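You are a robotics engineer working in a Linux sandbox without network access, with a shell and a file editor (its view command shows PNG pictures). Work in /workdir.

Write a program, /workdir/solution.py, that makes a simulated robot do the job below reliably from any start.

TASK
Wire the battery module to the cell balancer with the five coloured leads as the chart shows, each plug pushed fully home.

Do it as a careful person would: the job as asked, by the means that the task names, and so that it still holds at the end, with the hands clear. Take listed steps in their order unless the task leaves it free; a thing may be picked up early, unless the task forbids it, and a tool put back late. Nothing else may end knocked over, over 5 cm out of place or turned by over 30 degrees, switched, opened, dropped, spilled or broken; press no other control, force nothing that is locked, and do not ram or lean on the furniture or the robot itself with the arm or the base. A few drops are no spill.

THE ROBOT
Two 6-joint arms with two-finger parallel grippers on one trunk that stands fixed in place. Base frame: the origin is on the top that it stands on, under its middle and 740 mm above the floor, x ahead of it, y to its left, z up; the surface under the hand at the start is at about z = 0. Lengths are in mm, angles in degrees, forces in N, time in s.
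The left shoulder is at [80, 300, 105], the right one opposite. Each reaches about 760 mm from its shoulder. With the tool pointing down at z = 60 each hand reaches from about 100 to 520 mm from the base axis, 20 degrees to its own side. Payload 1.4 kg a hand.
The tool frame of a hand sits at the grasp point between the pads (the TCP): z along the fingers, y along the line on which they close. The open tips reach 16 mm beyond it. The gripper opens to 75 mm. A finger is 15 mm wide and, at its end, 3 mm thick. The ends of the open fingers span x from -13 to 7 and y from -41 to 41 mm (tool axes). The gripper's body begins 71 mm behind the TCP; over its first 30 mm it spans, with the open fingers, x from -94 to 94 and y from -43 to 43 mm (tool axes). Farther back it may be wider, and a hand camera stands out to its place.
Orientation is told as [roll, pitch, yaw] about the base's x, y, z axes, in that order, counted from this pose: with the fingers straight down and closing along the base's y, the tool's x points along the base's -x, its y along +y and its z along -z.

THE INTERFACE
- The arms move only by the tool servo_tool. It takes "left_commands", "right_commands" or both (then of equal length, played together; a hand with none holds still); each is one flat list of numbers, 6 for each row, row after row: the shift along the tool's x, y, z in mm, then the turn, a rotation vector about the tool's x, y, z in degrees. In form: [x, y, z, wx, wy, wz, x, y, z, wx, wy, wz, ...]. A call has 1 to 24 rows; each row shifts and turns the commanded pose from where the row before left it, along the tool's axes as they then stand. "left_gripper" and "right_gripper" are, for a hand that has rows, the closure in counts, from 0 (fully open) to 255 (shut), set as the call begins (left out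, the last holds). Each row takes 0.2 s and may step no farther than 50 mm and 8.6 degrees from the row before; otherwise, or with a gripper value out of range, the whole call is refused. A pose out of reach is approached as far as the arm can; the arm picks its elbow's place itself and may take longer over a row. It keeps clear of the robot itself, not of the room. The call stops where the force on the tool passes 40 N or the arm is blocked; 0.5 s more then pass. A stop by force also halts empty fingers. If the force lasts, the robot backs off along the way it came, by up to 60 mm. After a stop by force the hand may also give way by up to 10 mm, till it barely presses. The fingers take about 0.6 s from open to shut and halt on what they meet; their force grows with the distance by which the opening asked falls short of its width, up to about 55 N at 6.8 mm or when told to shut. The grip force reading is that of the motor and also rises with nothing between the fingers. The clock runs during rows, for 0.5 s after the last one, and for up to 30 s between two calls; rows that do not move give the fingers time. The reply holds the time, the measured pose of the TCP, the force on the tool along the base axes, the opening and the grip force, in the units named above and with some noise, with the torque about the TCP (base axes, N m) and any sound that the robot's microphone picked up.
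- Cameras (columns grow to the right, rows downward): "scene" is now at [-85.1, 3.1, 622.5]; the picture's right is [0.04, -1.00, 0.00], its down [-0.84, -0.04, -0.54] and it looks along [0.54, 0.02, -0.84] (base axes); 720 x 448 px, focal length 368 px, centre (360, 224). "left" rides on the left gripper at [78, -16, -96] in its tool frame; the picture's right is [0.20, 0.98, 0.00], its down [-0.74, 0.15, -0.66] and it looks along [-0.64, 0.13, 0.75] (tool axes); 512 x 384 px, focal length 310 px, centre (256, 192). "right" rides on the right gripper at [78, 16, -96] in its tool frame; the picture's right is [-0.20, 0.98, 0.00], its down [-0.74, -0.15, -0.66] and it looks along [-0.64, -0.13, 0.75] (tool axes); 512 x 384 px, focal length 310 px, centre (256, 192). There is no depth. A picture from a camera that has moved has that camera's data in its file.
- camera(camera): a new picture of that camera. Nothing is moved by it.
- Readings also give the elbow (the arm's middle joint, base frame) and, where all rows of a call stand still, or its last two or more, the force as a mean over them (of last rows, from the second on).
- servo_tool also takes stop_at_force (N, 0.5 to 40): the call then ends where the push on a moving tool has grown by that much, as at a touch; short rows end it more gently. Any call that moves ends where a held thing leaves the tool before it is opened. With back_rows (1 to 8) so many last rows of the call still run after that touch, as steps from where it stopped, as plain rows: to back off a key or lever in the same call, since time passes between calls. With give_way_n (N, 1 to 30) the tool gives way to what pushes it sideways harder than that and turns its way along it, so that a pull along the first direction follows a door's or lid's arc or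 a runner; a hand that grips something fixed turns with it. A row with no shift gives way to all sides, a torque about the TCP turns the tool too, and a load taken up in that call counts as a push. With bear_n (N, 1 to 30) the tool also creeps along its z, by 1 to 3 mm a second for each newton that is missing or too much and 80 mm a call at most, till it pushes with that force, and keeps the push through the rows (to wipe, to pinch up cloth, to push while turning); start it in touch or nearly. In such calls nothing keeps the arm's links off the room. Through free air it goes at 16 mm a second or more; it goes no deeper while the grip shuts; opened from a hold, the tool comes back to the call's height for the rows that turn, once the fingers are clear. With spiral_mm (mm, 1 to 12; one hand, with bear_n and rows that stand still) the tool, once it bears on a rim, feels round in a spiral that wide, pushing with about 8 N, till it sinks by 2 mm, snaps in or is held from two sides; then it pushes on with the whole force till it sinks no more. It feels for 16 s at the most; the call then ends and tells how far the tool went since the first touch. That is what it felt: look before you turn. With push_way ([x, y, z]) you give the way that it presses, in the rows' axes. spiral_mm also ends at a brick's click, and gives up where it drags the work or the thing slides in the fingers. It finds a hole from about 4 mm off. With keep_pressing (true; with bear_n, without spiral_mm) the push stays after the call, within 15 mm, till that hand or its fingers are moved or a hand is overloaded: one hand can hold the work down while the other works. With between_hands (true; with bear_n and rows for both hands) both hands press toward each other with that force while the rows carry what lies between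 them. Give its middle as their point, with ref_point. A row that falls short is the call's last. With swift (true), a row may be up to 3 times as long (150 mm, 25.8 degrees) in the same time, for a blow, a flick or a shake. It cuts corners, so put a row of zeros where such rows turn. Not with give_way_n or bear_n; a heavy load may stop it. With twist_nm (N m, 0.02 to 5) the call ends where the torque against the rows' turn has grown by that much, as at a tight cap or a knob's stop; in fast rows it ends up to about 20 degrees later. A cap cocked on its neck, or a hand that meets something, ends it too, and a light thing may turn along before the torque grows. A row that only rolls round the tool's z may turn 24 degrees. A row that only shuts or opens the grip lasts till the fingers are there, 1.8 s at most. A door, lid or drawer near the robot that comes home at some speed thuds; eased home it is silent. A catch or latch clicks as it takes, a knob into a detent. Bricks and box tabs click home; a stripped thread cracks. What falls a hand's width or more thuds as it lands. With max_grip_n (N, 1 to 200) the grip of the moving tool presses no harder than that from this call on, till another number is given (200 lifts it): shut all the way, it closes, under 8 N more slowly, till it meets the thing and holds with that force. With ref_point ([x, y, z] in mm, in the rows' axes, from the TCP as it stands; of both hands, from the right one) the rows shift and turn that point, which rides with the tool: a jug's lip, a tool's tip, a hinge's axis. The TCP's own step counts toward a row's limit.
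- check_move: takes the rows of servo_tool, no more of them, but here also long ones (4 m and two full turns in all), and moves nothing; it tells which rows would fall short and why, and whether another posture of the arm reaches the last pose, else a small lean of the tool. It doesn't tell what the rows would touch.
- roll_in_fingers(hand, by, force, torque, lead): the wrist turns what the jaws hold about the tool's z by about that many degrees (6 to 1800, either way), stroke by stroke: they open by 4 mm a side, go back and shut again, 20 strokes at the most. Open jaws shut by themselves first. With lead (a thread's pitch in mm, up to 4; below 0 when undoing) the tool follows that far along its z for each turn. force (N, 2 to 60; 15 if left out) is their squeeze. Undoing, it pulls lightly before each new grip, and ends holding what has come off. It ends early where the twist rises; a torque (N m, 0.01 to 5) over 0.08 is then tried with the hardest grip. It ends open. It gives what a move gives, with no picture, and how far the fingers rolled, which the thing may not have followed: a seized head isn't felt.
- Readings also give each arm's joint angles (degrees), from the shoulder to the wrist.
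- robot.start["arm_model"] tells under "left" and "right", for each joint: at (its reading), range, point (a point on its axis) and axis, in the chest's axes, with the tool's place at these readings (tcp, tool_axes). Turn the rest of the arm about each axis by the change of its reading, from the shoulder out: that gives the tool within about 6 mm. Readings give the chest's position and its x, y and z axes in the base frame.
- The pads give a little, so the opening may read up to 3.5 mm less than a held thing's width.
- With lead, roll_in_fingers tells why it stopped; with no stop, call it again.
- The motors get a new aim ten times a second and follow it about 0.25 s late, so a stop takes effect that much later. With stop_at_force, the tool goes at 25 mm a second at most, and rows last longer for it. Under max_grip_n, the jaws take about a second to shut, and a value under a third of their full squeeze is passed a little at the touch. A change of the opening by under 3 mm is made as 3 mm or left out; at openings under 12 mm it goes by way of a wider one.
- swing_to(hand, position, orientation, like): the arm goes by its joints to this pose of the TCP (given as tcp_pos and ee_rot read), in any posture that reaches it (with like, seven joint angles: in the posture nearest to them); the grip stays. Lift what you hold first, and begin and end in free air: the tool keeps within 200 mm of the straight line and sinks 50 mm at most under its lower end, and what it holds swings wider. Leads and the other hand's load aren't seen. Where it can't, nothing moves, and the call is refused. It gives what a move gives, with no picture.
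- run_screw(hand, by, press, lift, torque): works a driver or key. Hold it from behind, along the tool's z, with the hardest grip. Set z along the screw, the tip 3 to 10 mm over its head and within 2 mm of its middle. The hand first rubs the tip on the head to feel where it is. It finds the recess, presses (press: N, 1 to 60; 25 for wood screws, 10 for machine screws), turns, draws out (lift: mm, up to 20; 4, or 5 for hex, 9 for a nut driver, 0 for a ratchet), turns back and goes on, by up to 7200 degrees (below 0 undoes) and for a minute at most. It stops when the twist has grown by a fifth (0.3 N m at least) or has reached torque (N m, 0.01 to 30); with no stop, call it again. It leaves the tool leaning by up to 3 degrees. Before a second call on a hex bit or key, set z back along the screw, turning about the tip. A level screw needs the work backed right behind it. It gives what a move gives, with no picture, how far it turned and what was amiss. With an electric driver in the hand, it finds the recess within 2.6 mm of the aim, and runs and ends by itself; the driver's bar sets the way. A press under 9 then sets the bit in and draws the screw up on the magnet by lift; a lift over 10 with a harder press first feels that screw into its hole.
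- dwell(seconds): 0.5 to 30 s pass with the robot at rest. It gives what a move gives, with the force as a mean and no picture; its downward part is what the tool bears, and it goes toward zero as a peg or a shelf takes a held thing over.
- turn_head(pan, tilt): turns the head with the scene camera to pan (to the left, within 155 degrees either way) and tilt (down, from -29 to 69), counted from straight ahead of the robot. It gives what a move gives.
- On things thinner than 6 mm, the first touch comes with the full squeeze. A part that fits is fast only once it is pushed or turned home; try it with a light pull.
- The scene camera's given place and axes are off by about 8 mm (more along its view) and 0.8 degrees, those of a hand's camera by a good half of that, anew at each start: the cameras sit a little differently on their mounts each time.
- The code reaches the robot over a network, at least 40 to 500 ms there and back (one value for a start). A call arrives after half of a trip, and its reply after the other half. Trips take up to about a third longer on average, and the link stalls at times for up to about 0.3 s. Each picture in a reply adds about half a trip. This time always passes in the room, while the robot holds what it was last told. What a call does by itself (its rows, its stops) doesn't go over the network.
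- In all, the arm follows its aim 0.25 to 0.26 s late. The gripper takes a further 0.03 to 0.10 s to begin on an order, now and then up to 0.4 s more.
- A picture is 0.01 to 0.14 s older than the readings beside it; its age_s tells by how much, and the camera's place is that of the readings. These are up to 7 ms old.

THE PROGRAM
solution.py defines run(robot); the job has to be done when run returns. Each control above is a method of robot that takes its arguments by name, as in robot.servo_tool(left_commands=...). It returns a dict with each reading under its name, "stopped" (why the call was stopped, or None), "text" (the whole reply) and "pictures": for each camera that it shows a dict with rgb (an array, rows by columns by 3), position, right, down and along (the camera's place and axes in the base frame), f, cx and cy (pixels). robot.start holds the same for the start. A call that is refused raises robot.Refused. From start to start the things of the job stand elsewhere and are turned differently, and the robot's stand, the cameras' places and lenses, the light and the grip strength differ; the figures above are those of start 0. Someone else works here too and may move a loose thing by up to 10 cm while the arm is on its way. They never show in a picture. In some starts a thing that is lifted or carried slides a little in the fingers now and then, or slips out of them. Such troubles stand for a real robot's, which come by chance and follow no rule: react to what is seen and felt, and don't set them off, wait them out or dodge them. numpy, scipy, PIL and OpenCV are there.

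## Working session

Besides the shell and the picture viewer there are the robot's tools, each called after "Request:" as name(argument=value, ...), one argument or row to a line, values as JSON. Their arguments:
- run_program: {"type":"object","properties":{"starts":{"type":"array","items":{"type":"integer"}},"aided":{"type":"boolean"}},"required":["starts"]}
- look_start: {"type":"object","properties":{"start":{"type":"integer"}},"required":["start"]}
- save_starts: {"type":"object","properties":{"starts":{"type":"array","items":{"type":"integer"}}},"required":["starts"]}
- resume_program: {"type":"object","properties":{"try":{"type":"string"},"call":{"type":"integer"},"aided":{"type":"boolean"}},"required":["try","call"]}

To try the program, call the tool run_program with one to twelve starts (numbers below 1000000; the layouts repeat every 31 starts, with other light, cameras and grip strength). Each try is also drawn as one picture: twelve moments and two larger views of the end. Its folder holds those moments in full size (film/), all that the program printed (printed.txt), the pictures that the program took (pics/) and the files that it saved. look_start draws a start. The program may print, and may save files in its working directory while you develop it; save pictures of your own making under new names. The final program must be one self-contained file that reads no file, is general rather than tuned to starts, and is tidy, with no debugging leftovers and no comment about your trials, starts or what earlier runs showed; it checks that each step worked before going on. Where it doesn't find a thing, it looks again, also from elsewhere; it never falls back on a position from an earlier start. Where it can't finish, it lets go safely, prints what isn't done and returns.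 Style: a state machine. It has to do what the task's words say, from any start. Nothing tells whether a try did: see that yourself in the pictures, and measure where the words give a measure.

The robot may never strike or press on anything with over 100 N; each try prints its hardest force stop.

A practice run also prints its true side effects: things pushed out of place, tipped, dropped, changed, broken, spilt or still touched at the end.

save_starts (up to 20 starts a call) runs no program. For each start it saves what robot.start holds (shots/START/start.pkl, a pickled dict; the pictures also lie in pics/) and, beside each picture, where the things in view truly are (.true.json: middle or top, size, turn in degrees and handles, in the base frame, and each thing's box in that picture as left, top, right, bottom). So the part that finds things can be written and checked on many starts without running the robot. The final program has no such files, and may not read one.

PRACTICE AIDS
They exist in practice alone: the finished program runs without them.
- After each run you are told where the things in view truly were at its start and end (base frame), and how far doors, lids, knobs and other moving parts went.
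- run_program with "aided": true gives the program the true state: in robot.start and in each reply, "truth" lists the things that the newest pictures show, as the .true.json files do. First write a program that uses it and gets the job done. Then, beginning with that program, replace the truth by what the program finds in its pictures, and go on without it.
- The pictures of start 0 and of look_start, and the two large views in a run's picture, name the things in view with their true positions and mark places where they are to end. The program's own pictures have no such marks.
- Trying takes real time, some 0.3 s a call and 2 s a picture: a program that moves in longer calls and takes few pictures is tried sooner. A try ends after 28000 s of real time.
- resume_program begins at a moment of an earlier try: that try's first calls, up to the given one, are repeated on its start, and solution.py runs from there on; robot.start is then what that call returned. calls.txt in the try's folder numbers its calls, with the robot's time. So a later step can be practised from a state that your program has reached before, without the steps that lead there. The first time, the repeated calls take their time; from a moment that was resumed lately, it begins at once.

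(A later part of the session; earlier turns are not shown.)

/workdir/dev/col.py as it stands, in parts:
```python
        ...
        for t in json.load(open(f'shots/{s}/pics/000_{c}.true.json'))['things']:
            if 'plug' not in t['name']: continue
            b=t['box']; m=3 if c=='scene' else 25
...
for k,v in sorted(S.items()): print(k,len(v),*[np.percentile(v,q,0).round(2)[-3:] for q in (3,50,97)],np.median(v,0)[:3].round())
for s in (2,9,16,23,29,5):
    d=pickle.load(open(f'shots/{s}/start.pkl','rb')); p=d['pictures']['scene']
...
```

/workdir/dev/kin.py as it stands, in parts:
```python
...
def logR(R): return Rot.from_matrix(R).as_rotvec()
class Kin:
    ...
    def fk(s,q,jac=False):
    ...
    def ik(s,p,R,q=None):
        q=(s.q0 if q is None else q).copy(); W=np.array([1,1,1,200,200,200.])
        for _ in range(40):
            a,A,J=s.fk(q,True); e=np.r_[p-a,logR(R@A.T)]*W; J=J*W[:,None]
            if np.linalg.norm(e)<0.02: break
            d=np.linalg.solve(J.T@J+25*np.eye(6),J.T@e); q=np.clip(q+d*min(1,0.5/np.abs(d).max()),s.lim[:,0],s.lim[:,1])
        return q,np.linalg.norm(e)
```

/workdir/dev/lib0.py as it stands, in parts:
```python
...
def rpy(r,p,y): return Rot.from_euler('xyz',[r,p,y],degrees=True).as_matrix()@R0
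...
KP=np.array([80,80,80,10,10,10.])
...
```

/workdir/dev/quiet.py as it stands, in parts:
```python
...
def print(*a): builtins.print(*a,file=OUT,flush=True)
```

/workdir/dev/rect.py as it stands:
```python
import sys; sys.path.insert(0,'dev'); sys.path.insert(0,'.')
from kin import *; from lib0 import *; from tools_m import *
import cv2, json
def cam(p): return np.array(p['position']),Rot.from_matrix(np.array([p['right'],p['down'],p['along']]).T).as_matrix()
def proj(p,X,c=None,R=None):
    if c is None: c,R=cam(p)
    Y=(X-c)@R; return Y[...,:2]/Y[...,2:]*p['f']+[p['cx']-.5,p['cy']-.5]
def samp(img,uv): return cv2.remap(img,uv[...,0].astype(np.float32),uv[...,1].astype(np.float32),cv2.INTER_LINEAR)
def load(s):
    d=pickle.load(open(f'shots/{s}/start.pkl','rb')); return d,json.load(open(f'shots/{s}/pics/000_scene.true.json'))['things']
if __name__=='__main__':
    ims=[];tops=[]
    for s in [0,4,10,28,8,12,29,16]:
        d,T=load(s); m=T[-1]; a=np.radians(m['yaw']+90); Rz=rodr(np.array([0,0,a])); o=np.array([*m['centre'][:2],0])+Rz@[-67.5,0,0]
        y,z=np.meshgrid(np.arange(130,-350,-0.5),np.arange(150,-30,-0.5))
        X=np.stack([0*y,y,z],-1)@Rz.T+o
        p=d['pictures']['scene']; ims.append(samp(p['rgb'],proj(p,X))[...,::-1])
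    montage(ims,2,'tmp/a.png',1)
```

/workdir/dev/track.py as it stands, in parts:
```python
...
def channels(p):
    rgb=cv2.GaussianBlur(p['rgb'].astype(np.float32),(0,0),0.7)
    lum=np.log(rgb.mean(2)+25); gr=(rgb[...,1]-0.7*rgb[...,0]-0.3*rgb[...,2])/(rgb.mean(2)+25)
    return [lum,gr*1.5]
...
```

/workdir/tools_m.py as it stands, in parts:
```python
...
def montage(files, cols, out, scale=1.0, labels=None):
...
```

```bash
cd /workdir && sed 's/  */ /g' runs/009_start0/out.txt | awk 'NR<=28{print;next}{sub(/ e \[.*lag \[[^]]*\]/,"");print}' | cut -c1-200
```

```text
==== (0, 0)
[-18 0 0] 0 err [ 2.6 -1.8 2. ] e [ 1.53 -3.83 2.41 1.85 1.21 1.04] lag [-0.06 -0.7 0.66 0.4 0.24 0.15] [357.0, 195.0, 41.0] 92 [3.3, -1.2, 0.2] 
[-12 0 0] 0 err [-1.9 1.9 -3.2] e [-1. 1.2 -0.78 0.04 -0.92 -0.58] lag [-0.4 0.67 -1.23 -0.22 -0.58 -0.46] [358.0, 197.0, 36.0] 91 [-2.1, 1.4, -1.2] 
[-7 0 0] 0 err [4.5 0. 3. ] e [-0.65 1.2 -1.43 -0.19 -0.84 -0.44] lag [-0.04 0.16 -0.28 -1.01 -0.34 -0.07] [369.0, 195.0, 42.0] 92 [-0.8, -0.8, -0.1] 
[-2.5 0. 0. ] 0 err [ 1.5 -0.2 1.5] e [-0.13 0.55 0.05 -0.23 -0.22 0.04] lag [-0.19 0.35 -0.05 -0.57 -0.59 -0.12] [370.0, 194.0, 41.0] 92 [-1.9, 0.4, 0.5] 
[2 0 0] 0 err [-1.6 0.9 -1.1] e [-0.5 1.08 -0.78 0.08 -0.53 -0.41] lag [-0.13 0.53 -0.73 -0.04 -0.41 -0.19] [372.0, 195.0, 38.0] 91 [-1.9, 0.0, 0.2] 
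[4 0 0] 2 err [0.8 0.5 0.3] e [-0.18 0.65 -0.54 -0.4 -0.18 -0.15] lag [-0.06 0.37 -1.17 -2.27 0.24 -0.17] [376.0, 195.0, 39.0] 92 [-3.9, 0.7, -0.1] 
[6 0 0] 4 err [-0.1 0.9 0.5] e [ 0.02 0.56 -0.59 0.37 0.02 -0.14] lag [-0.22 0.52 -1.67 -3.67 0.86 -0.17] [377.0, 195.0, 39.0] 92 [-5.8, 1.7, -0.9] 
[-6. 0.9 0.5] 0 err [0.2 0.4 0.6] e [ 1.07 -2.64 1.55 1.63 0.63 0.69] lag [ 0.17 -0.34 0.32 0.57 0.47 0.11] [366.0, 197.0, 40.0] 92 [2.8, -0.3, 0.1] 
==== (2, 0)
[-18 2 0] 0 err [ 0.6 0.7 -0.2] e [ 1.15 -2.65 1.67 1.59 0.8 0.72] lag [ 0.24 -0.45 0.12 1. 0.48 0.21] [355.0, 200.0, 39.0] 92 [3.7, -0.7, -0.5] 
[-12 2 0] 0 err [-3. 0.7 -3.2] e [-0.45 1.63 -1.4 0.11 -0.35 -0.46] lag [-0.07 0.46 -0.91 0.47 -0.07 -0.19] [357.0, 198.0, 36.0] 91 [-2.3, 0.9, -1.5] 
[-7 2 0] 0 err [ 0.1 -0. -0.7] e [-0.45 1.31 -1.17 -0.83 -0.07 -0.4 ] lag [-0.09 0.26 -0.77 -0.69 -0.17 -0.36] [365.0, 197.0, 38.0] 91 [-3.2, 1.6, -0.9] 
[-2.5 2. 0. ] 0 err [0.3 0.6 0.4] e [-0.45 0.9 -0.68 -0.44 -0.32 -0.51] lag [-0.09 0.32 -0.76 -0.69 -0.36 -0.37] [369.0, 197.0, 40.0] 91 [-3.3, 1.2, -1.1] 
[2 2 0] 0 err [-0.3 -1. 0.2] e [-0.44 1.07 -0.7 -0.43 -0.51 -0.38] lag [-0.35 0.38 -0.83 -0.63 -0.49 -0.57] [373.0, 195.0, 39.0] 92 [-3.1, 0.6, -0.8] 
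[4 2 0] 2 err [ 1. -1.2 0.5] e [-0.44 0.53 -0.39 -0.12 -0.32 -0.36] lag [-0.31 0.12 -1.14 -2.45 0.21 -0.31] [376.0, 195.0, 39.0] 92 [-5.1, 1.4, -1.1] 
[6 2 0] 4 err [ 0.2 -0.9 0.7] e [-0.27 0.34 -0.3 0.17 -0.06 -0.12] lag [-0.43 0.3 -1.68 -3.42 0.66 -0.29] [377.0, 195.0, 39.0] 91 [-5.6, -0.2, -0.4] 
[-6. 1.1 0.7] 0 err [ 1.2 -0.3 1.5] e [ 1.27 -2.67 1.62 1.6 1.02 1.04] lag [ 0.43 -0.38 0.36 0.72 0.84 0.21] [367.0, 197.0, 41.0] 92 [3.1, -0.7, 0.5] 
==== (-2, 0)
[-18 -2 0] 0 err [0.5 0.9 0.2] e [ 2.28 -2.29 1.71 1.44 1.8 1.55] lag [ 0.66 -0.2 -0.1 1.07 1. 0.4 ] [354.0, 195.0, 39.0] 92 [2.6, -1.0, -0.5] 
[-12 -2 0] 0 err [0.2 2.9 1. ] e [-0.19 1.73 -1.26 -0.19 0.08 -0.31] lag [ 0.27 0.86 -1.28 -0.21 0.73 0.08] [360.0, 196.0, 40.0] 92 [-3.4, 0.9, -0.9] 
[-7 -2 0] 0 err [ 0.3 -0.9 0.2] e [-0.17 1.72 -1.27 -0.06 -0.48 0.02] lag [ 0.29 0.66 -1. -0.39 0.13 0.15] [364.0, 192.0, 39.0] 91 [-3.6, 0.6, -0.6] 
[-2.5 -2. 0. ] 0 err [-0.3 -0.8 0.7] e [-0.34 1.01 -0.58 -0.5 0.11 -0.32] lag [ 0.01 0.71 -0.87 -0.63 0.57 -0.17] [368.0, 192.0, 40.0] 91 [-3.1, 0.4, -0.7] 
[ 2 -2 0] 0 err [-2.1 -0.6 -3.9] e [-0.68 1.08 -0.55 -0.7 -0.5 -0.45] lag [ 0.07 0.28 -1.02 -0.79 0.09 0.05] [371.0, 192.0, 36.0] 91 [-4.3, 0.1, -0.4] 
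[ 4 -2 0] 2 err [-3.6 -0.4 -3.5] e [-0.37 0.05 -0.42 -0.42 -0.04 0.03] lag [-0.16 0.1 -1.63 -3.12 0.83 -0.01] [371.0, 192.0, 36.0] 91 [-6.6, 1.2, -1.7] 
[ 6 -2 0] 4 err [-5. -0.4 -3.8] e [-0.46 0.47 -0.63 -0.66 -0.13 -0.24] lag [-0.41 0.49 -1.54 -6.32 0.87 -0.29] [371.0, 192.0, 36.0] 90 [-9.9, 1.4, 1.0] 
[-6. -2.4 -3.8] 0 err [-1.3 -0.3 -1.3] e [ 0.88 -2.33 2.7 -1.54 0.83 0.77] lag [ 0.39 -0.32 -0.03 -0.82 0.63 0.4 ] [364.0, 194.0, 34.0] 91 [-2.0, 0.8, -1.0] 
==== (0, 2)
[-18 0 2] 0 err [ 0.9 -0.8 -0.2] [355.0, 196.0, 41.0] 92 [2.4, 0.2, 0.7] 
[-12 0 2] 0 err [-0.3 -0.7 -1.6] [359.0, 195.0, 40.0] 91 [-3.2, 1.0, -0.2] 
[-7 0 2] 0 err [ 0.4 -0.3 0.4] [365.0, 194.0, 41.0] 91 [-3.2, 0.9, -0.9] 
[-2.5 0. 2. ] 0 err [-0.1 2. -0.1] [369.0, 196.0, 41.0] 91 [-3.1, 0.9, -0.6] 
[2 0 2] 0 err [-1.5 1. -0.6] [372.0, 195.0, 41.0] 91 [-3.7, 0.3, -1.5] 
[4 0 2] 2 err [-1. 0.8 -1.2] [373.0, 195.0, 40.0] 91 [-4.5, 1.1, -2.5] 
[6 0 2] 4 err [-0.3 0.8 -0.9] [376.0, 195.0, 39.0] 91 [-5.8, 1.9, -2.5] 
[-6. 0.8 1.1] 0 err [-0.6 -0.1 0.3] [365.0, 196.0, 41.0] 91 [1.8, -1.2, 0.1] 
==== (0, -2)
[-18 0 -2] 0 err [ 1.3 -0.9 1.5] [355.0, 196.0, 38.0] 91 [2.7, -0.7, 0.6] 
[-12 0 -2] 0 err [ 0.5 -0.9 0.6] [360.0, 194.0, 38.0] 91 [-3.3, 0.5, -0.8] 
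[-7 0 -2] 0 err [-1. 0.1 0.1] [363.0, 195.0, 37.0] 91 [-2.0, 1.0, -1.5] 
[-2.5 0. -2. ] 0 err [1.7 0. 0.8] [371.0, 194.0, 38.0] 91 [-3.0, 0.5, -1.2] 
[ 2 0 -2] 0 err [-1. 0.3 1.3] [372.0, 194.0, 38.0] 91 [-4.4, -0.4, 0.8] 
[ 4 0 -2] 2 err [1.1 0.7 2.8] [376.0, 194.0, 39.0] 91 [-3.1, -0.4, 2.2] 
[ 6 0 -2] 4 err [0.6 0.8 2.8] [377.0, 194.0, 39.0] 91 [-8.6, 1.2, -0.3] 
[-6. 0.8 0.8] 0 err [0.2 0.8 0.3] [366.0, 197.0, 40.0] 91 [2.9, -1.2, 0.0] 
==== (3, 0)
[-18 3 0] 0 err [-0.8 0.3 0.2] [354.0, 200.0, 39.0] 91 [3.0, -0.5, 0.3] 
[-12 3 0] 0 err [-0.1 1.6 0.2] [359.0, 199.0, 39.0] 91 [-1.4, -0.8, -0.1] 
[-7 3 0] 0 err [-1. 1.7 -0.3] [364.0, 200.0, 39.0] 91 [-3.6, -0.4, -0.6] 
[-2.5 3. 0. ] 0 err [ 0.1 0.2 -0. ] [369.0, 198.0, 39.0] 91 [-2.7, 0.6, -0.4] 
[2 3 0] 0 err [-0.6 -1.7 0.4] [373.0, 196.0, 39.0] 91 [-3.6, 0.3, -0.5] 
[4 3 0] 2 err [ 0.2 -2. 0.7] [375.0, 195.0, 40.0] 91 [-3.7, 0.6, -2.0] 
[6 3 0] 4 err [ 0.3 -1.7 1.1] [377.0, 195.0, 40.0] 91 [-7.6, 1.1, -0.8] 
[-6. 1.3 1.1] 0 err [ 0. 0.4 -0.1] [366.0, 198.0, 40.0] 90 [4.1, -0.3, -0.3] 
==== (-3, 0)
[-18 -3 0] 0 err [0.3 0.5 0.7] [354.0, 194.0, 39.0] 91 [2.9, -0.1, 0.1] 
[-12 -3 0] 0 err [ 0.5 -1.3 -0.1] [360.0, 191.0, 39.0] 91 [-2.3, -0.1, -0.9] 
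[-7 -3 0] 0 err [-0.6 -0.7 0.7] [364.0, 192.0, 40.0] 91 [-3.2, 0.9, -0.4] 
[-2.5 -3. 0. ] 0 err [ 0.5 0.6 -0.8] [369.0, 192.0, 38.0] 91 [-2.9, -0.2, -1.4] 
[ 2 -3 0] 0 err [-2. 0.2 -1.5] [371.0, 192.0, 38.0] 90 [-5.0, 0.4, -1.0] 
[ 4 -3 0] 2 err [-3.6 0.5 -1.8] [371.0, 192.0, 37.0] 90 [-7.6, 2.3, -0.7] 
[ 6 -3 0] 4 err [-5.2 0.6 -2. ] [371.0, 192.0, 37.0] 90 [-9.4, 0.1, 2.0] 
[-6. -2.4 -2. ] 0 err [-0.7 1.9 -0.9] [365.0, 196.0, 36.0] 90 [4.3, -0.7, 0.5] 
==== (0, 3)
[-18 0 3] 0 err [-1.2 0.6 0.3] [353.0, 197.0, 42.0] 91 [3.3, -0.9, -0.4] 
[-12 0 3] 0 err [ 0.1 -0.5 1. ] [359.0, 195.0, 43.0] 91 [-2.4, 1.6, -1.8] 
[-7 0 3] 0 err [-1. 1.4 -0.7] [363.0, 196.0, 42.0] 90 [-2.3, 0.1, -0.6] 
[-2.5 0. 3. ] 0 err [ 0.2 -0.5 1.1] [369.0, 194.0, 43.0] 91 [-3.0, 0.8, -0.8] 
[2 0 3] 0 err [-1.1 0. -0.9] [372.0, 194.0, 41.0] 90 [-2.4, -0.3, -0.3] 
[4 0 3] 2 err [-0.8 0.3 -1.8] [374.0, 195.0, 40.0] 90 [-3.7, 2.9, -2.2] 
[6 0 3] 4 err [-0.6 0.5 -1.6] [376.0, 195.0, 40.0] 90 [-4.7, 1.7, -3.0] 
[-6. 0.5 1.4] 0 err [-1.1 -0. -0.2] [365.0, 197.0, 40.0] 90 [2.6, -0.4, -0.6] 
==== (0, -3)
[-18 0 -3] 0 err [ 0.3 0.3 -0.2] [354.0, 197.0, 36.0] 90 [2.3, -0.1, -0.6] 
[-12 0 -3] 0 err [-0.3 -0.8 -1.6] [359.0, 194.0, 34.0] 90 [-1.4, -1.2, -1.9] 
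[-7 0 -3] 0 err [-0.4 1.4 -0.7] [364.0, 196.0, 35.0] 90 [-3.3, -0.4, -1.0] 
[-2.5 0. -3. ] 0 err [ 1.4 -1.1 1.9] [370.0, 193.0, 38.0] 91 [-3.1, 0.3, 0.2] 
[ 2 0 -3] 0 err [-2.2 -0.6 -0.4] [371.0, 194.0, 36.0] 90 [-4.3, -0.7, 0.2] 
[ 4 0 -3] 2 err [-3.8 -0.3 -0.7] [371.0, 194.0, 35.0] 90 [-8.3, 1.7, 1.3] 
[ 6 0 -3] 4 err [-5.3 -0.3 -0.8] [371.0, 194.0, 35.0] 89 [-10.9, 2.7, 0.0] 
[-6. -0.3 -3.8] 0 err [-2. -0.5 -1.5] [364.0, 196.0, 34.0] 90 [3.0, 0.3, 0.2] 
==== (4, 0)
[-18 4 0] 0 err [-0.2 -0.3 -1.1] [354.0, 200.0, 38.0] 90 [1.2, -1.9, -0.3] 
[-12 4 0] 0 err [-0.2 1.1 -0.9] [359.0, 200.0, 38.0] 90 [-3.0, 0.0, 0.1] 
[-7 4 0] 0 err [-0.7 -1.3 -0.2] [364.0, 198.0, 39.0] 91 [-2.6, 1.1, -1.5] 
[-2.5 4. 0. ] 0 err [ 1.6 -2. 2.3] [371.0, 197.0, 41.0] 91 [-1.6, -0.1, -1.0] 
[2 4 0] 0 err [-2.1 -0.1 -0.3] [371.0, 198.0, 39.0] 90 [-5.1, -0.2, -0.1] 
[4 4 0] 2 err [-3.7 0.2 -1.7] [371.0, 198.0, 37.0] 90 [-7.3, 1.6, 0.0] 
[6 4 0] 4 err [-5.2 0.4 -2.3] [371.0, 198.0, 37.0] 89 [-10.5, 2.1, 0.7] 
[-6. 4.4 -2.3] 0 err [-1.5 -0.7 -0.7] [365.0, 200.0, 36.0] 90 [2.6, -0.2, 0.1] 
==== (0, 4)
[-18 0 4] 0 err [ 0.1 -0.9 0.5] [354.0, 196.0, 43.0] 91 [2.9, -0.9, 0.4] 
[-12 0 4] 0 err [ 0. -0.6 -0. ] [359.0, 195.0, 43.0] 91 [-0.3, -0.9, 1.1] 
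[-7 0 4] 0 err [ 0.2 0.8 -0.3] [365.0, 195.0, 43.0] 90 [-2.6, 0.3, -1.3] 
[-2.5 0. 4. ] 0 err [-0.5 0.1 0.8] [368.0, 195.0, 44.0] 91 [-1.8, 0.1, 0.7] 
[2 0 4] 0 err [-1.6 1. -1.9] [372.0, 195.0, 41.0] 90 [-4.3, 0.3, -1.1] 
[4 0 4] 2 err [-1.5 0.6 -2.2] [373.0, 195.0, 41.0] 90 [-3.6, 0.4, -2.0] 
[6 0 4] 4 err [-0.5 1. -2.3] [376.0, 195.0, 40.0] 90 [-4.0, 0.3, -1.8] 
[-6. 1. 1.7] 0 err [-1. 0.7 -1.8] [365.0, 198.0, 39.0] 90 [2.9, -0.3, 0.1] 
```

```bash
cd /workdir
cat > dev/noise.py <<'EOF'
import sys; sys.path.insert(0,'dev')
from kin import *; from lib0 import *
L=pickle.load(open('runs/009_start0/log.pkl','rb')); R=[r for t,r in L[1:] if 'time' in r]
for k in ('right_tcp_pos','right_ee_rot','right_joint angles','right_contact_force','right_wrist_torque'): a=np.array([r[k] for r in R]); print(k,a.std(0).round(3),(np.diff(a,axis=0).std(0)/2**.5).round(3))
K=Kin(L[0][1],'left'); D=[];T=[];E=[];C=[]
for r in R:
    q=np.radians(r['left_joint angles'])[Kin.J]; p,A,J=K.fk(q,True); E.append(np.r_[p-r['left_tcp_pos'],np.degrees(logR(A@rpy(*r['left_ee_rot']).T))])
    C.append(np.degrees(K.ik(*r['cmd']['left'],q)[0])); D.append(np.degrees(q)); T.append(J.T@np.r_[np.array(r['left_contact_force'])/1000,r['left_wrist_torque']])
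print('fk-read',np.mean(E,0).round(2),np.std(E,0).round(2))
D,C,T=map(np.array,(D,C,T)); lag=C-D; mv=np.diff(D,axis=0); i=np.arange(1,len(D)); free=np.isin(i%8,(1,2,3))
for j in range(6):
    for s in(-1,1):
        m=(mv[:,j]*s>.15)&(free|(i%8==0)); 
        if m.sum()>2: print(j,s,m.sum(),'lag',lag[1:][m,j].mean().round(2),lag[1:][m,j].std().round(2),'from torque',np.degrees(-T[1:][m,j]/KP[j]).mean().round(2),np.degrees(-T[1:][m,j]/KP[j]).std().round(2),'corr',np.corrcoef(lag[1:][m,j],-T[1:][m,j])[0,1].round(2))
    print('   fit',np.polyfit(np.radians(lag[:,j]),-T[:,j],1).round(2))
for a,b in zip(D[16:28],lag[16:28]): print(a.round(1),b.round(2))
EOF
python3 dev/noise.py
```

```text
right_tcp_pos [0.084 0.329 0.352] [0.017 0.03  0.027]
right_ee_rot [0.027 0.    0.054] [0.008 0.    0.011]
right_joint angles [0.034 0.051 0.    0.056 0.079 0.044 0.043] [0.008 0.011 0.    0.011 0.013 0.008 0.008]
right_contact_force [0.502 0.6   0.454] [0.516 0.48  0.424]
right_wrist_torque [0.02 0.02 0.02] [0.021 0.021 0.021]
fk-read [-0.27  0.03  0.12  0.   -0.01  0.  ] [0.19 0.21 0.25 0.04 0.05 0.05]
0 -1 28 lag 0.05 0.18 from torque -0.08 0.13 corr -0.42
0 1 9 lag 0.51 0.14 from torque 0.07 0.07 corr -0.02
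   fit [23.3  -0.15]
1 -1 10 lag -0.37 0.15 from torque 0.12 0.09 corr -0.38
1 1 33 lag 0.55 0.15 from torque -0.27 0.16 corr -0.01
   fit [-22.68  -0.11]
2 -1 32 lag -0.77 0.22 from torque -0.77 0.31 corr 0.36
2 1 10 lag 0.33 0.29 from torque 0.6 0.15 corr -0.33
   fit [90.01  0.12]
3 -1 29 lag -0.82 0.28 from torque -3.71 1.14 corr -0.25
3 1 9 lag 0.64 0.4 from torque 2.66 2.28 corr 0.16
   fit [17.21 -0.1 ]
4 -1 23 lag -0.28 0.23 from torque 0.37 0.56 corr 0.26
4 1 11 lag 0.71 0.21 from torque 0.02 0.44 corr 0.08
   fit [0.79 0.05]
5 -1 26 lag -0.19 0.19 from torque 0.02 0.27 corr -0.07
5 1 10 lag 0.43 0.18 from torque -0.0 0.18 corr 0.48
   fit [ 1.1 -0. ]
[ 28.3 -19.2 146.9   8.1 108.8  20.6] [ 0.55 -0.07 -0.17  1.    0.91  0.28]
[ 27.7 -17.9 146.1   7.4 109.   19.8] [ 0.21  0.87 -1.29 -0.26  0.63  0.03]
[ 27.4 -16.2 144.8   7.3 108.1  19.7] [ 0.23  0.73 -1.11 -0.37  0.03  0.19]
[ 27.3 -15.2 144.    7.1 108.3  19.6] [-0.04  0.75 -0.92 -0.63  0.57 -0.23]
[ 26.8 -13.8 143.5   6.7 107.7  18.9] [ 0.01  0.42 -1.02 -0.85  0.09  0.05]
[ 26.7 -13.7 143.4   6.8 107.7  19.1] [-0.22  0.17 -1.64 -3.22  0.79 -0.07]
[ 26.6 -13.2 142.6   7.7 107.7  19. ] [-0.44  0.6  -1.57 -6.39  0.75 -0.29]
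[ 27.6 -15.6 145.4   6.4 108.4  19.7] [ 0.37 -0.11 -0.13 -0.85  0.64  0.4 ]
[ 28.2 -19.  146.3   8.7 108.8  20.1] [ 0.51 -0.55  0.    1.29  0.76  0.56]
[ 27.6 -17.6 145.5   8.4 108.4  19.9] [ 0.18  0.48 -1.01 -0.59  0.07 -0.21]
[ 27.2 -16.5 144.5   8.  108.4  19.6] [ 0.    0.38 -0.82 -0.63 -0.23 -0.34]
[ 26.4 -15.7 143.9   7.6 108.   19. ] [ 0.22  0.51 -0.74 -0.83 -0.15 -0.2 ]
```

```bash
cd /workdir && sed -i "s/if 'plug' not in t\['name'\]: continue/if 'plug' not in t['name'] or not t.get('box'): continue/" dev/col.py && sed -i "s/for s in (2,9,16,23,29,5):/for s in (2,16,29,5):/" dev/col.py && python3 dev/col.py
```

```text
(False, 'black') 11 [0.2  0.27 0.24] [0.29 0.41 0.33] [0.52 0.77 0.62] [44. 59. 50.]
(False, 'blue') 69 [0.37 0.75 0.87] [0.44 0.88 1.51] [0.62 1.05 1.66] [ 66. 132. 232.]
(False, 'red') 5 [1.39 0.35 0.3 ] [1.52 0.4  0.36] [1.58 0.49 0.46] [231.  64.  56.]
(False, 'table') 80 [ 69.37 128.37 102.37] [ 82.  147.5 118. ] [104.26 182.26 143.26] [ 82. 148. 118.]
(False, 'white') 3 [0.83 0.94 0.89] [1.49 1.52 1.53] [1.86 1.81 1.74] [227. 231. 233.]
(False, 'yellow') 66 [1.14 1.17 0.26] [1.63 1.4  0.37] [1.8  1.54 1.08] [236. 202.  54.]
(True, 'black') 80 [0.2  0.28 0.25] [0.26 0.33 0.31] [0.33 0.39 0.37] [33. 40. 37.]
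(True, 'blue') 74 [0.33 0.63 1.11] [0.44 0.81 1.43] [0.55 0.95 1.69] [ 54.  99. 173.]
(True, 'red') 80 [1.49 0.46 0.41] [1.64 0.5  0.46] [1.79 0.55 0.51] [197.  60.  55.]
(True, 'table') 40 [ 54.   100.17  80.  ] [ 67.  120.5  95. ] [ 80.83 145.49 115.  ] [ 67. 120.  95.]
(True, 'white') 80 [1.73 1.74 1.74] [1.98 1.97 1.91] [2.11 2.12 2.11] [238. 240. 235.]
(True, 'yellow') 80 [1.64 1.32 0.26] [1.86 1.53 0.39] [2.04 1.68 0.5 ] [228. 186.  46.]
```

View /workdir/tmp/a.png

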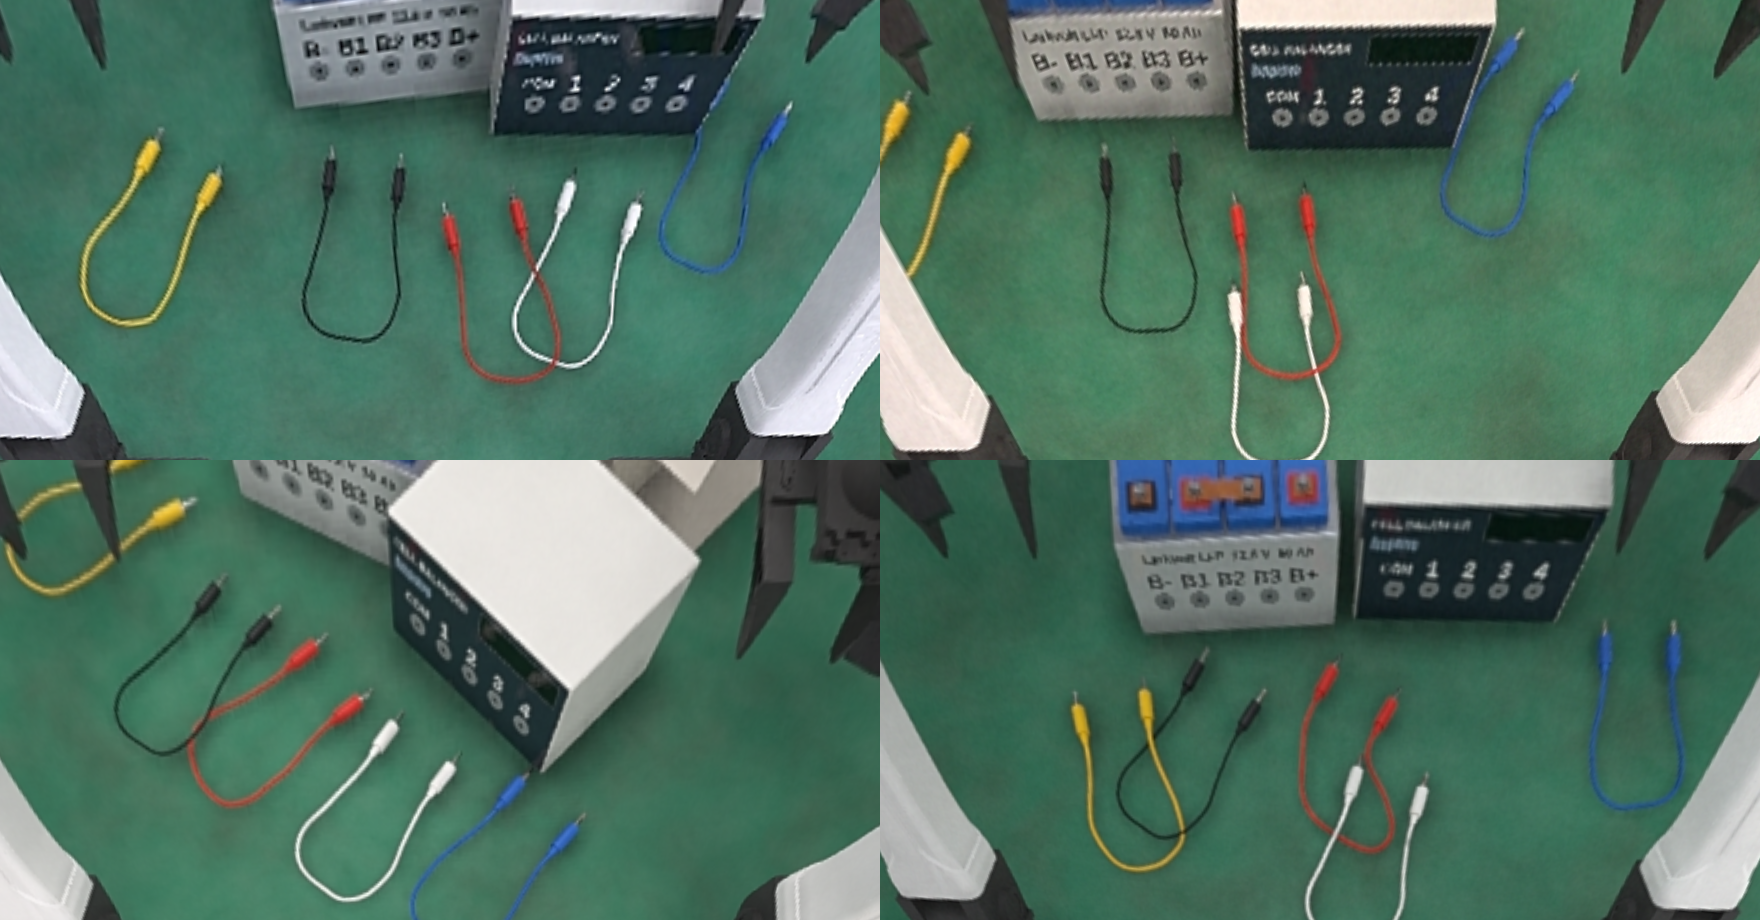

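```bash
cd /workdir && python3 - <<'EOF'
import sys; sys.path.insert(0,'dev')
from rect import *
np.set_printoptions(suppress=True,linewidth=160,precision=3)
for run in('006_start0','005_start0'):
  L=pickle.load(open(f'runs/{run}/log.pkl','rb'))
  for h in('left','right'):
    M=[]
    for t,r in L:
        if t=='cam_'+h:
            c,R=cam(r['pictures'][h]); T=rpy(*r['state'][h+'_ee_rot']); M.append(np.r_[T.T@(c-r['state'][h+'_tcp_pos']),np.degrees(logR(T.T@R))])
    print(h,len(M),np.mean(M,0),np.std(M,0))
p=L[0][1]['pictures']['left']; print({k:v for k,v in p.items() if k!='rgb'})
m=L[0][1]['arm_model']['left']; print(m)
S=set();P=[]
for s in range(31):
    d,T=load(s); S|={(t['name'],tuple(t['size'])) for t in T if 'size' in t and 'plug' not in t['name']}; P.append([*d['left_tcp_pos'],*d['right_tcp_pos'],*d['pictures']['scene']['position'],*d['head pan, tilt']])
print(S); print(np.min(P,0),np.max(P,0),sep='\n')
EOF
```

```text
left 8 [ 78.267 -16.239 -96.89  -34.379 -27.908  74.663] [0.286 0.158 0.177 0.034 0.024 0.034]
right 2 [ 78.64   16.689 -95.369 -29.532 -36.175  96.8  ] [0.014 0.068 0.012 0.003 0.008 0.002]
left 5 [ 78.668 -16.183 -96.64  -34.402 -27.875  74.674] [0.193 0.168 0.326 0.028 0.081 0.034]
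right 8 [ 77.444  17.783 -94.523 -30.047 -36.412  96.974] [2.092 1.929 1.659 0.892 0.567 0.314]
{'position': array([320.4, 279.4, 212.7]), 'right': array([-0.206,  0.979, -0.01 ]), 'down': array([0.742, 0.163, 0.65 ]), 'along': array([ 0.638,  0.126, -0.76 ]), 'f': 309.9, 'cx': 256.0, 'cy': 192.0, 'age_s': 0.034}
{'at': [0.49, 25.08, 0.0, 76.13, 79.14, 89.35, 0.59], 'range': [[-148.0, 173.0], [-88.0, 118.0], [0.0, 0.0], [2.0, 175.0], [-88.0, 88.0], [2.0, 178.0], [-118.0, 118.0]], 'point': [[60.0, 300.0, -40.9], [80.0, 299.8, 0.0], [80.0, 299.8, 0.0], [191.9, 298.9, 239.1], [443.9, 296.7, 250.4], [482.9, 296.4, 176.1], [443.2, 296.3, 141.1]], 'axis': [[0.0, 0.0, -1.0], [0.0085, 1.0, 0.0], [0.0, 0.0, 0.0], [0.0085, 1.0, 0.0], [0.0085, 1.0, 0.0], [0.9999, -0.0085, -0.006], [0.0061, 0.0113, 0.9999]], 'slides': [False, False, False, False, False, False, False], 'tcp': [398.4, 294.8, 10.4], 'tool_axes': [[-1.0, -0.0017, 0.0061], [-0.0018, 0.9999, -0.0112], [-0.0061, -0.0113, -0.9999]]}
{('tapped module', (200.0, 135.0, 114.0))}
[ 391.8  294.   104.9  303.8 -295.9  119.9  -92.5  -30.6  619.7  -21.5   47.2]
[ 400.4  295.5  124.   400.3 -293.8  128.9  -69.9   26.2  633.6   21.2   59.8]
```

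```bash
cd /workdir && mkdir -p src && cat > src/a_geometry.py <<'EOF'
"""Wire a battery module to a cell balancer with five banana leads, as the chart shows.

The program has four layers:
  geometry  shapes of the things, of the hands and of the arms,
  sight     one Gaussian belief about cameras, arms and things, fitted to edges in the pictures,
  motion    paths, fine moves and pushes for arms whose joints are soft and have friction,
  job       a state machine that takes the plugs one by one and pushes each home.

Lengths are in mm, angles in radians, forces in N. A pose is a 4 x 4 matrix. The frame of a plug
lies in the front of its barrel with x along the pin, that of a socket in its mouth with x inward,
that of a box under the middle of its front face with x inward.
"""
import itertools
from collections import namedtuple

import cv2
import numpy as np
from numpy import radians
from numpy.linalg import inv, norm
from scipy.spatial.transform import Rotation

# ---------------------------------------------------------------- geometry

X, Y, Z = np.eye(3)
HANDS = ("left", "right")
COLOURS = ("black", "white", "yellow", "blue", "red")

Box = namedtuple("Box", "width depth face_top top light_face socket_names")
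BOXES = {
    "module": Box(198.5, 135, 97.4, 114, True, ("B-", "B1", "B2", "B3", "B+")),
    "balancer": Box(204, 150, 122, 122, False, ("COM", "1", "2", "3", "4")),
}
FOOT, SOCKET_HEIGHT, SOCKET_PITCH, DISC_RADIUS, HOLE_RADIUS = 0.8, 39.4, 34, 9.4, 1.8
PIN, BARREL, BOOT, PLUG_RADIUS, LEAD_SPAN = 18, 28, 9, 6, 270

FINGER_TIP = np.array([7.3, 0, 13.5])
FINGER_SLANT = -0.082
FINGER_STATIONS = np.array([0, 4, 10, 18, 26, 34, 42, 50, 58, 85])
FINGER_THICKNESS = np.array([2.2, 2.7, 3.4, 4.3, 5.0, 6.9, 9.7, 12.3, 14.9, 40])
FINGER_BREADTH = np.array([14.1, 18.2, 24.4, 30.9, 37.1, 43.3, 49.6, 55.9, 62.2, 85])
FINGER_HULL_SLOPE = 1.27
CAMERA_MIDDLE, CAMERA_HALF = np.array([93, 16, -108]), 12


def turn(vector):
    return cv2.Rodrigues(np.asarray(vector, float))[0]


def turn_of(matrix):
    return cv2.Rodrigues(np.ascontiguousarray(matrix))[0].ravel()


def pose(position=(0, 0, 0), rotation=np.eye(3)):
    result = np.eye(4)
    result[:3, :3], result[:3, 3] = rotation, position
    return result


def nudge(six):
    return pose(six[:3], turn(six[3:]))


def upright(x, y, heading, z=0):
    return pose((x, y, z), turn(heading * Z))


def heading_of(frame):
    return np.arctan2(frame[1, 0], frame[0, 0])


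def apply(frame, points):
    return np.asarray(points) @ frame[:3, :3].T + frame[:3, 3]


def shifted(frame, vector):
    return pose(frame[:3, 3] + vector, frame[:3, :3])


def distance(a, b):
    return norm(a[:3, 3] - b[:3, 3])


def grid(*axes):
    return np.stack(np.meshgrid(*axes, indexing="ij"), -1).reshape(-1, len(axes)).astype(float)


def tool_attitude(pitch):
    """Fingers down and closing along y, then swung forward by the pitch."""
    return turn(-pitch * Y) @ np.diag([-1.0, 1, -1])


def socket_in_box(row):
    return pose((0, (2 - row) * SOCKET_PITCH, SOCKET_HEIGHT))


def box_bounds(box):
    return np.array([0, -box.width / 2, 0]), np.array([box.depth, box.width / 2, box.top])


def box_gap(box, frame, points):
    """Distance of each point from a box, negative inside it."""
    low, high = box_bounds(box)
    local = apply(inv(frame), points)
    beyond = np.maximum(low - local, local - high)
    return norm(np.maximum(beyond, 0), axis=-1) + np.minimum(beyond.max(-1), 0)


def hidden_by_box(box, frame, eye, points, margin=0):
    low, high = box_bounds(box)
    start = apply(inv(frame), eye)
    ray = apply(inv(frame), points) - start + 1e-9
    a, b = (low - margin - start) / ray, (high + margin - start) / ray
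    enter, leave = np.minimum(a, b).max(-1), np.maximum(a, b).min(-1)
    return (enter < leave) & (enter < 1) & (leave > 0)


def on_finger(points):
    """From a finger's own axes, which start at its tip, to the tool frame."""
    return np.asarray(points, float) @ turn(FINGER_SLANT * Y).T + FINGER_TIP


def finger_points(width, side, breadth=FINGER_BREADTH):
    return on_finger([(-share * b, side * (width / 2 + t * (1 - 0.5 * share) * outer), -a)
                      for a, t, b in zip(FINGER_STATIONS, FINGER_THICKNESS, breadth)
                      for share in (0, 0.5, 1) for outer in (0, 1)])


def body_points():
    return grid(np.linspace(-94, 20, 4), np.linspace(-43, 43, 3), (-68, -101))


def hand_points(hand, width):
    """Points on the outside of a hand, in its tool frame."""
    hull = FINGER_BREADTH[0] + FINGER_HULL_SLOPE * np.minimum(FINGER_STATIONS, 70)
    camera = CAMERA_MIDDLE * (1, -1 if hand == "left" else 1, 1) + CAMERA_HALF * grid(*[(-1, 1)] * 3)
    wrist = grid((-40, 40), (-40, 40), (-150, -200))
    return np.vstack([finger_points(width, 1, hull), finger_points(width, -1, hull), body_points(), camera, wrist])


class Chain:
    """Kinematics of one six-joint arm."""
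    JOINTS = [0, 1, 3, 4, 5, 6]
    TURN_WEIGHT = np.array([1, 1, 1, 200, 200, 200.0])

    def __init__(self, start, hand):
        model, chest = start["arm_model"][hand], np.array(start["chest position"])
        self.rest = radians(model["at"])[self.JOINTS]
        self.limits = radians(model["range"])[self.JOINTS]
        self.points = np.array(model["point"])[self.JOINTS] + chest
        axes = np.array(model["axis"], float)[self.JOINTS]
        self.axes = axes / norm(axes, axis=1, keepdims=True)
        self.tool = pose(model["tcp"] + chest, Rotation.from_matrix(np.transpose(model["tool_axes"])).as_matrix())

    def links(self, q):
        """The tool's pose, and a point and the axis of each joint."""
        rotation, shift = np.eye(3), np.zeros(3)
        points, axes = np.empty((6, 3)), np.empty((6, 3))
        for i in range(6):
            points[i], axes[i] = rotation @ self.points[i] + shift, rotation @ self.axes[i]
            rotation = rotation @ turn(self.axes[i] * (q[i] - self.rest[i]))
            shift = points[i] - rotation @ self.points[i]
        return pose(shift, rotation) @ self.tool, points, axes

    def forward(self, q):
        return self.links(q)[0]

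    def jacobian(self, q, point=(0, 0, 0)):
        tool, points, axes = self.links(q)
        return np.vstack([np.cross(axes, apply(tool, point) - points).T, axes.T])

    def solve(self, target, seed=None, margin=0.0):
        """Joint angles for a pose of the tool, or None if it is out of reach."""
        if seed is None:
            wrist = apply(target, (0, 0, -180)) - self.points[0]
            bearing = np.arctan2(wrist[1], wrist[0])
            twist = np.arctan2(target[0, 1], target[1, 1]) + bearing
            seed = [-bearing, 0.3, 1.9, 0.7, np.pi / 2, np.angle(np.exp(1j * twist))]
        low, high = self.limits[:, 0] + margin, self.limits[:, 1] - margin
        q = np.clip(seed, low, high)
        for _ in range(25):
            tool = self.forward(q)
            error = np.r_[target[:3, 3] - tool[:3, 3], turn_of(target[:3, :3] @ tool[:3, :3].T)] * self.TURN_WEIGHT
            if norm(error) < 0.03:
                return q
            jacobian = self.jacobian(q) * self.TURN_WEIGHT[:, None]
            step = np.linalg.solve(jacobian.T @ jacobian + 25 * np.eye(6), jacobian.T @ error)
            q = np.clip(q + step * min(1, 0.5 / np.abs(step).max()), low, high)
        return None


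EOF
cat > src/b_sight.py <<'EOF'
# ---------------------------------------------------------------- sight

TABLE_COLOUR = np.array([0.555, 1.0, 0.8], np.float32)

# Points of an outline, the way along it and out of it, and the colour channel and its outward slope there.
Outline = namedtuple("Outline", "points along outward channel slope")


def ramp(values, zero, one):
    return np.clip((values - zero) / (one - zero), 0, 1)


def sample(image, pixels):
    flat = pixels.reshape(-1, 2).astype(np.float32)
    rows = np.resize(flat, (len(flat) // 1024 + 1, 1024, 2))
    return cv2.remap(image, rows, None, cv2.INTER_LINEAR).ravel()[:len(flat)].reshape(pixels.shape[:-1])


def outline_part(points, along, outward, channel, slope):
    count = len(points)
    return Outline(np.asarray(points, float), np.broadcast_to(along, (count, 3)), np.broadcast_to(outward, (count, 3)),
                   np.full(count, channel), np.full(count, slope))


def joined(parts):
    return Outline(*map(np.concatenate, zip(*parts)))


def ring(centre, radius, count, channel, slope):
    angles = (np.arange(count) + 0.5) * 2 * np.pi / count
    outward = np.outer(np.cos(angles), Y) + np.outer(np.sin(angles), Z)
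    return outline_part(centre + radius * outward, np.cross(X, outward), outward, channel, slope)


def selected(outline, mask):
    return Outline(*(field[mask] for field in outline))


def face_outline(box, free_rows):
    shade = 1 if box.light_face else -1
    across, up = np.linspace(-0.47, 0.47, 30) * box.width, np.linspace(0.08, 0.92, 10) * box.face_top
    parts = [outline_part(grid(0, across, FOOT), Y, -Z, "green", 1),
             outline_part(grid(0, across[::2], box.face_top), Y, Z, "light", 1)]
    parts += [outline_part(grid(0, side * box.width / 2, up), Z, side * Y, "light", -shade) for side in (-1, 1)]
    for row in free_rows:
        centre = socket_in_box(row)[:3, 3]
        parts += [ring(centre, DISC_RADIUS, 20, "light", shade), ring(centre, HOLE_RADIUS, 8, "light", 1)]
    return joined(parts)


def finger_outline(width, camera_y):
    back = np.arange(1.5, 57, 1.5)
    thickness = np.interp(back, FINGER_STATIONS, FINGER_THICKNESS)
    breadth = np.interp(back, FINGER_STATIONS, FINGER_BREADTH)
    parts = []
    for side in (-1, 1):
        inner = np.c_[0 * back, np.full(len(back), side * width / 2), -back]
        edges = [(inner + np.outer(thickness, side * Y), side * Y)]
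        if side * camera_y < width / 2 - 1:
            edges.append(((inner - np.outer(breadth, X))[back < 45], -X))
        else:
            edges.append((inner, -side * Y))
        edges.append((grid(0, side * (width / 2 + np.array([0.7, 1.1, 1.5])), 0), Z))
        for points, outward in edges:
            points = on_finger(points)
            parts.append(outline_part(points, np.gradient(points, axis=0), outward, "light", 1))
    return joined(parts)


def plug_outline(colour, eye):
    """The silhouette of a barrel and its boot as seen from a point in the plug's frame."""
    bearing = np.arctan2(eye[2], eye[1])
    spread = np.arccos(min(1, PLUG_RADIUS / norm(eye[1:])))
    parts = []
    for x in (0, -BARREL):
        rim = ring(x * X, PLUG_RADIUS, 36, colour, -1)
        near_side = rim.outward @ eye > PLUG_RADIUS
        end_seen = eye[0] > 0 if x == 0 else eye[0] < -BARREL
        toward_cable = np.abs(rim.outward @ (0, np.cos(bearing), np.sin(bearing))) > 0.88
        way = np.tile(X if x == 0 else -X, (36, 1))
        oblique = norm(eye[1:]) > 0.5 * abs(eye[0])
        parts.append(selected(rim._replace(outward=way if oblique else rim.outward),
                              (near_side != end_seen) & ~(toward_cable & ((x < 0) or oblique))))
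    for angle in (bearing - spread, bearing + spread):
        outward = np.array([0, np.cos(angle), np.sin(angle)])
        parts.append(outline_part(grid(np.linspace(2 - BARREL, -2, 10), 0, 0) + PLUG_RADIUS * outward, X, outward, colour, -1))
    return joined(parts)


class Belief:
    """Named blocks of numbers with one joint Gaussian spread."""

    def __init__(self):
        self.slots, self.mean, self.cov = {}, np.zeros(0), np.zeros((0, 0))

    def __getitem__(self, name):
        return self.mean[self.slots[name]]

    def reset(self, name, sigma, mean=0):
        if name not in self.slots:
            self.slots[name] = len(self.mean) + np.arange(len(sigma))
            self.mean, self.cov = np.pad(self.mean, (0, len(sigma))), np.pad(self.cov, (0, len(sigma)))
        slot = self.slots[name]
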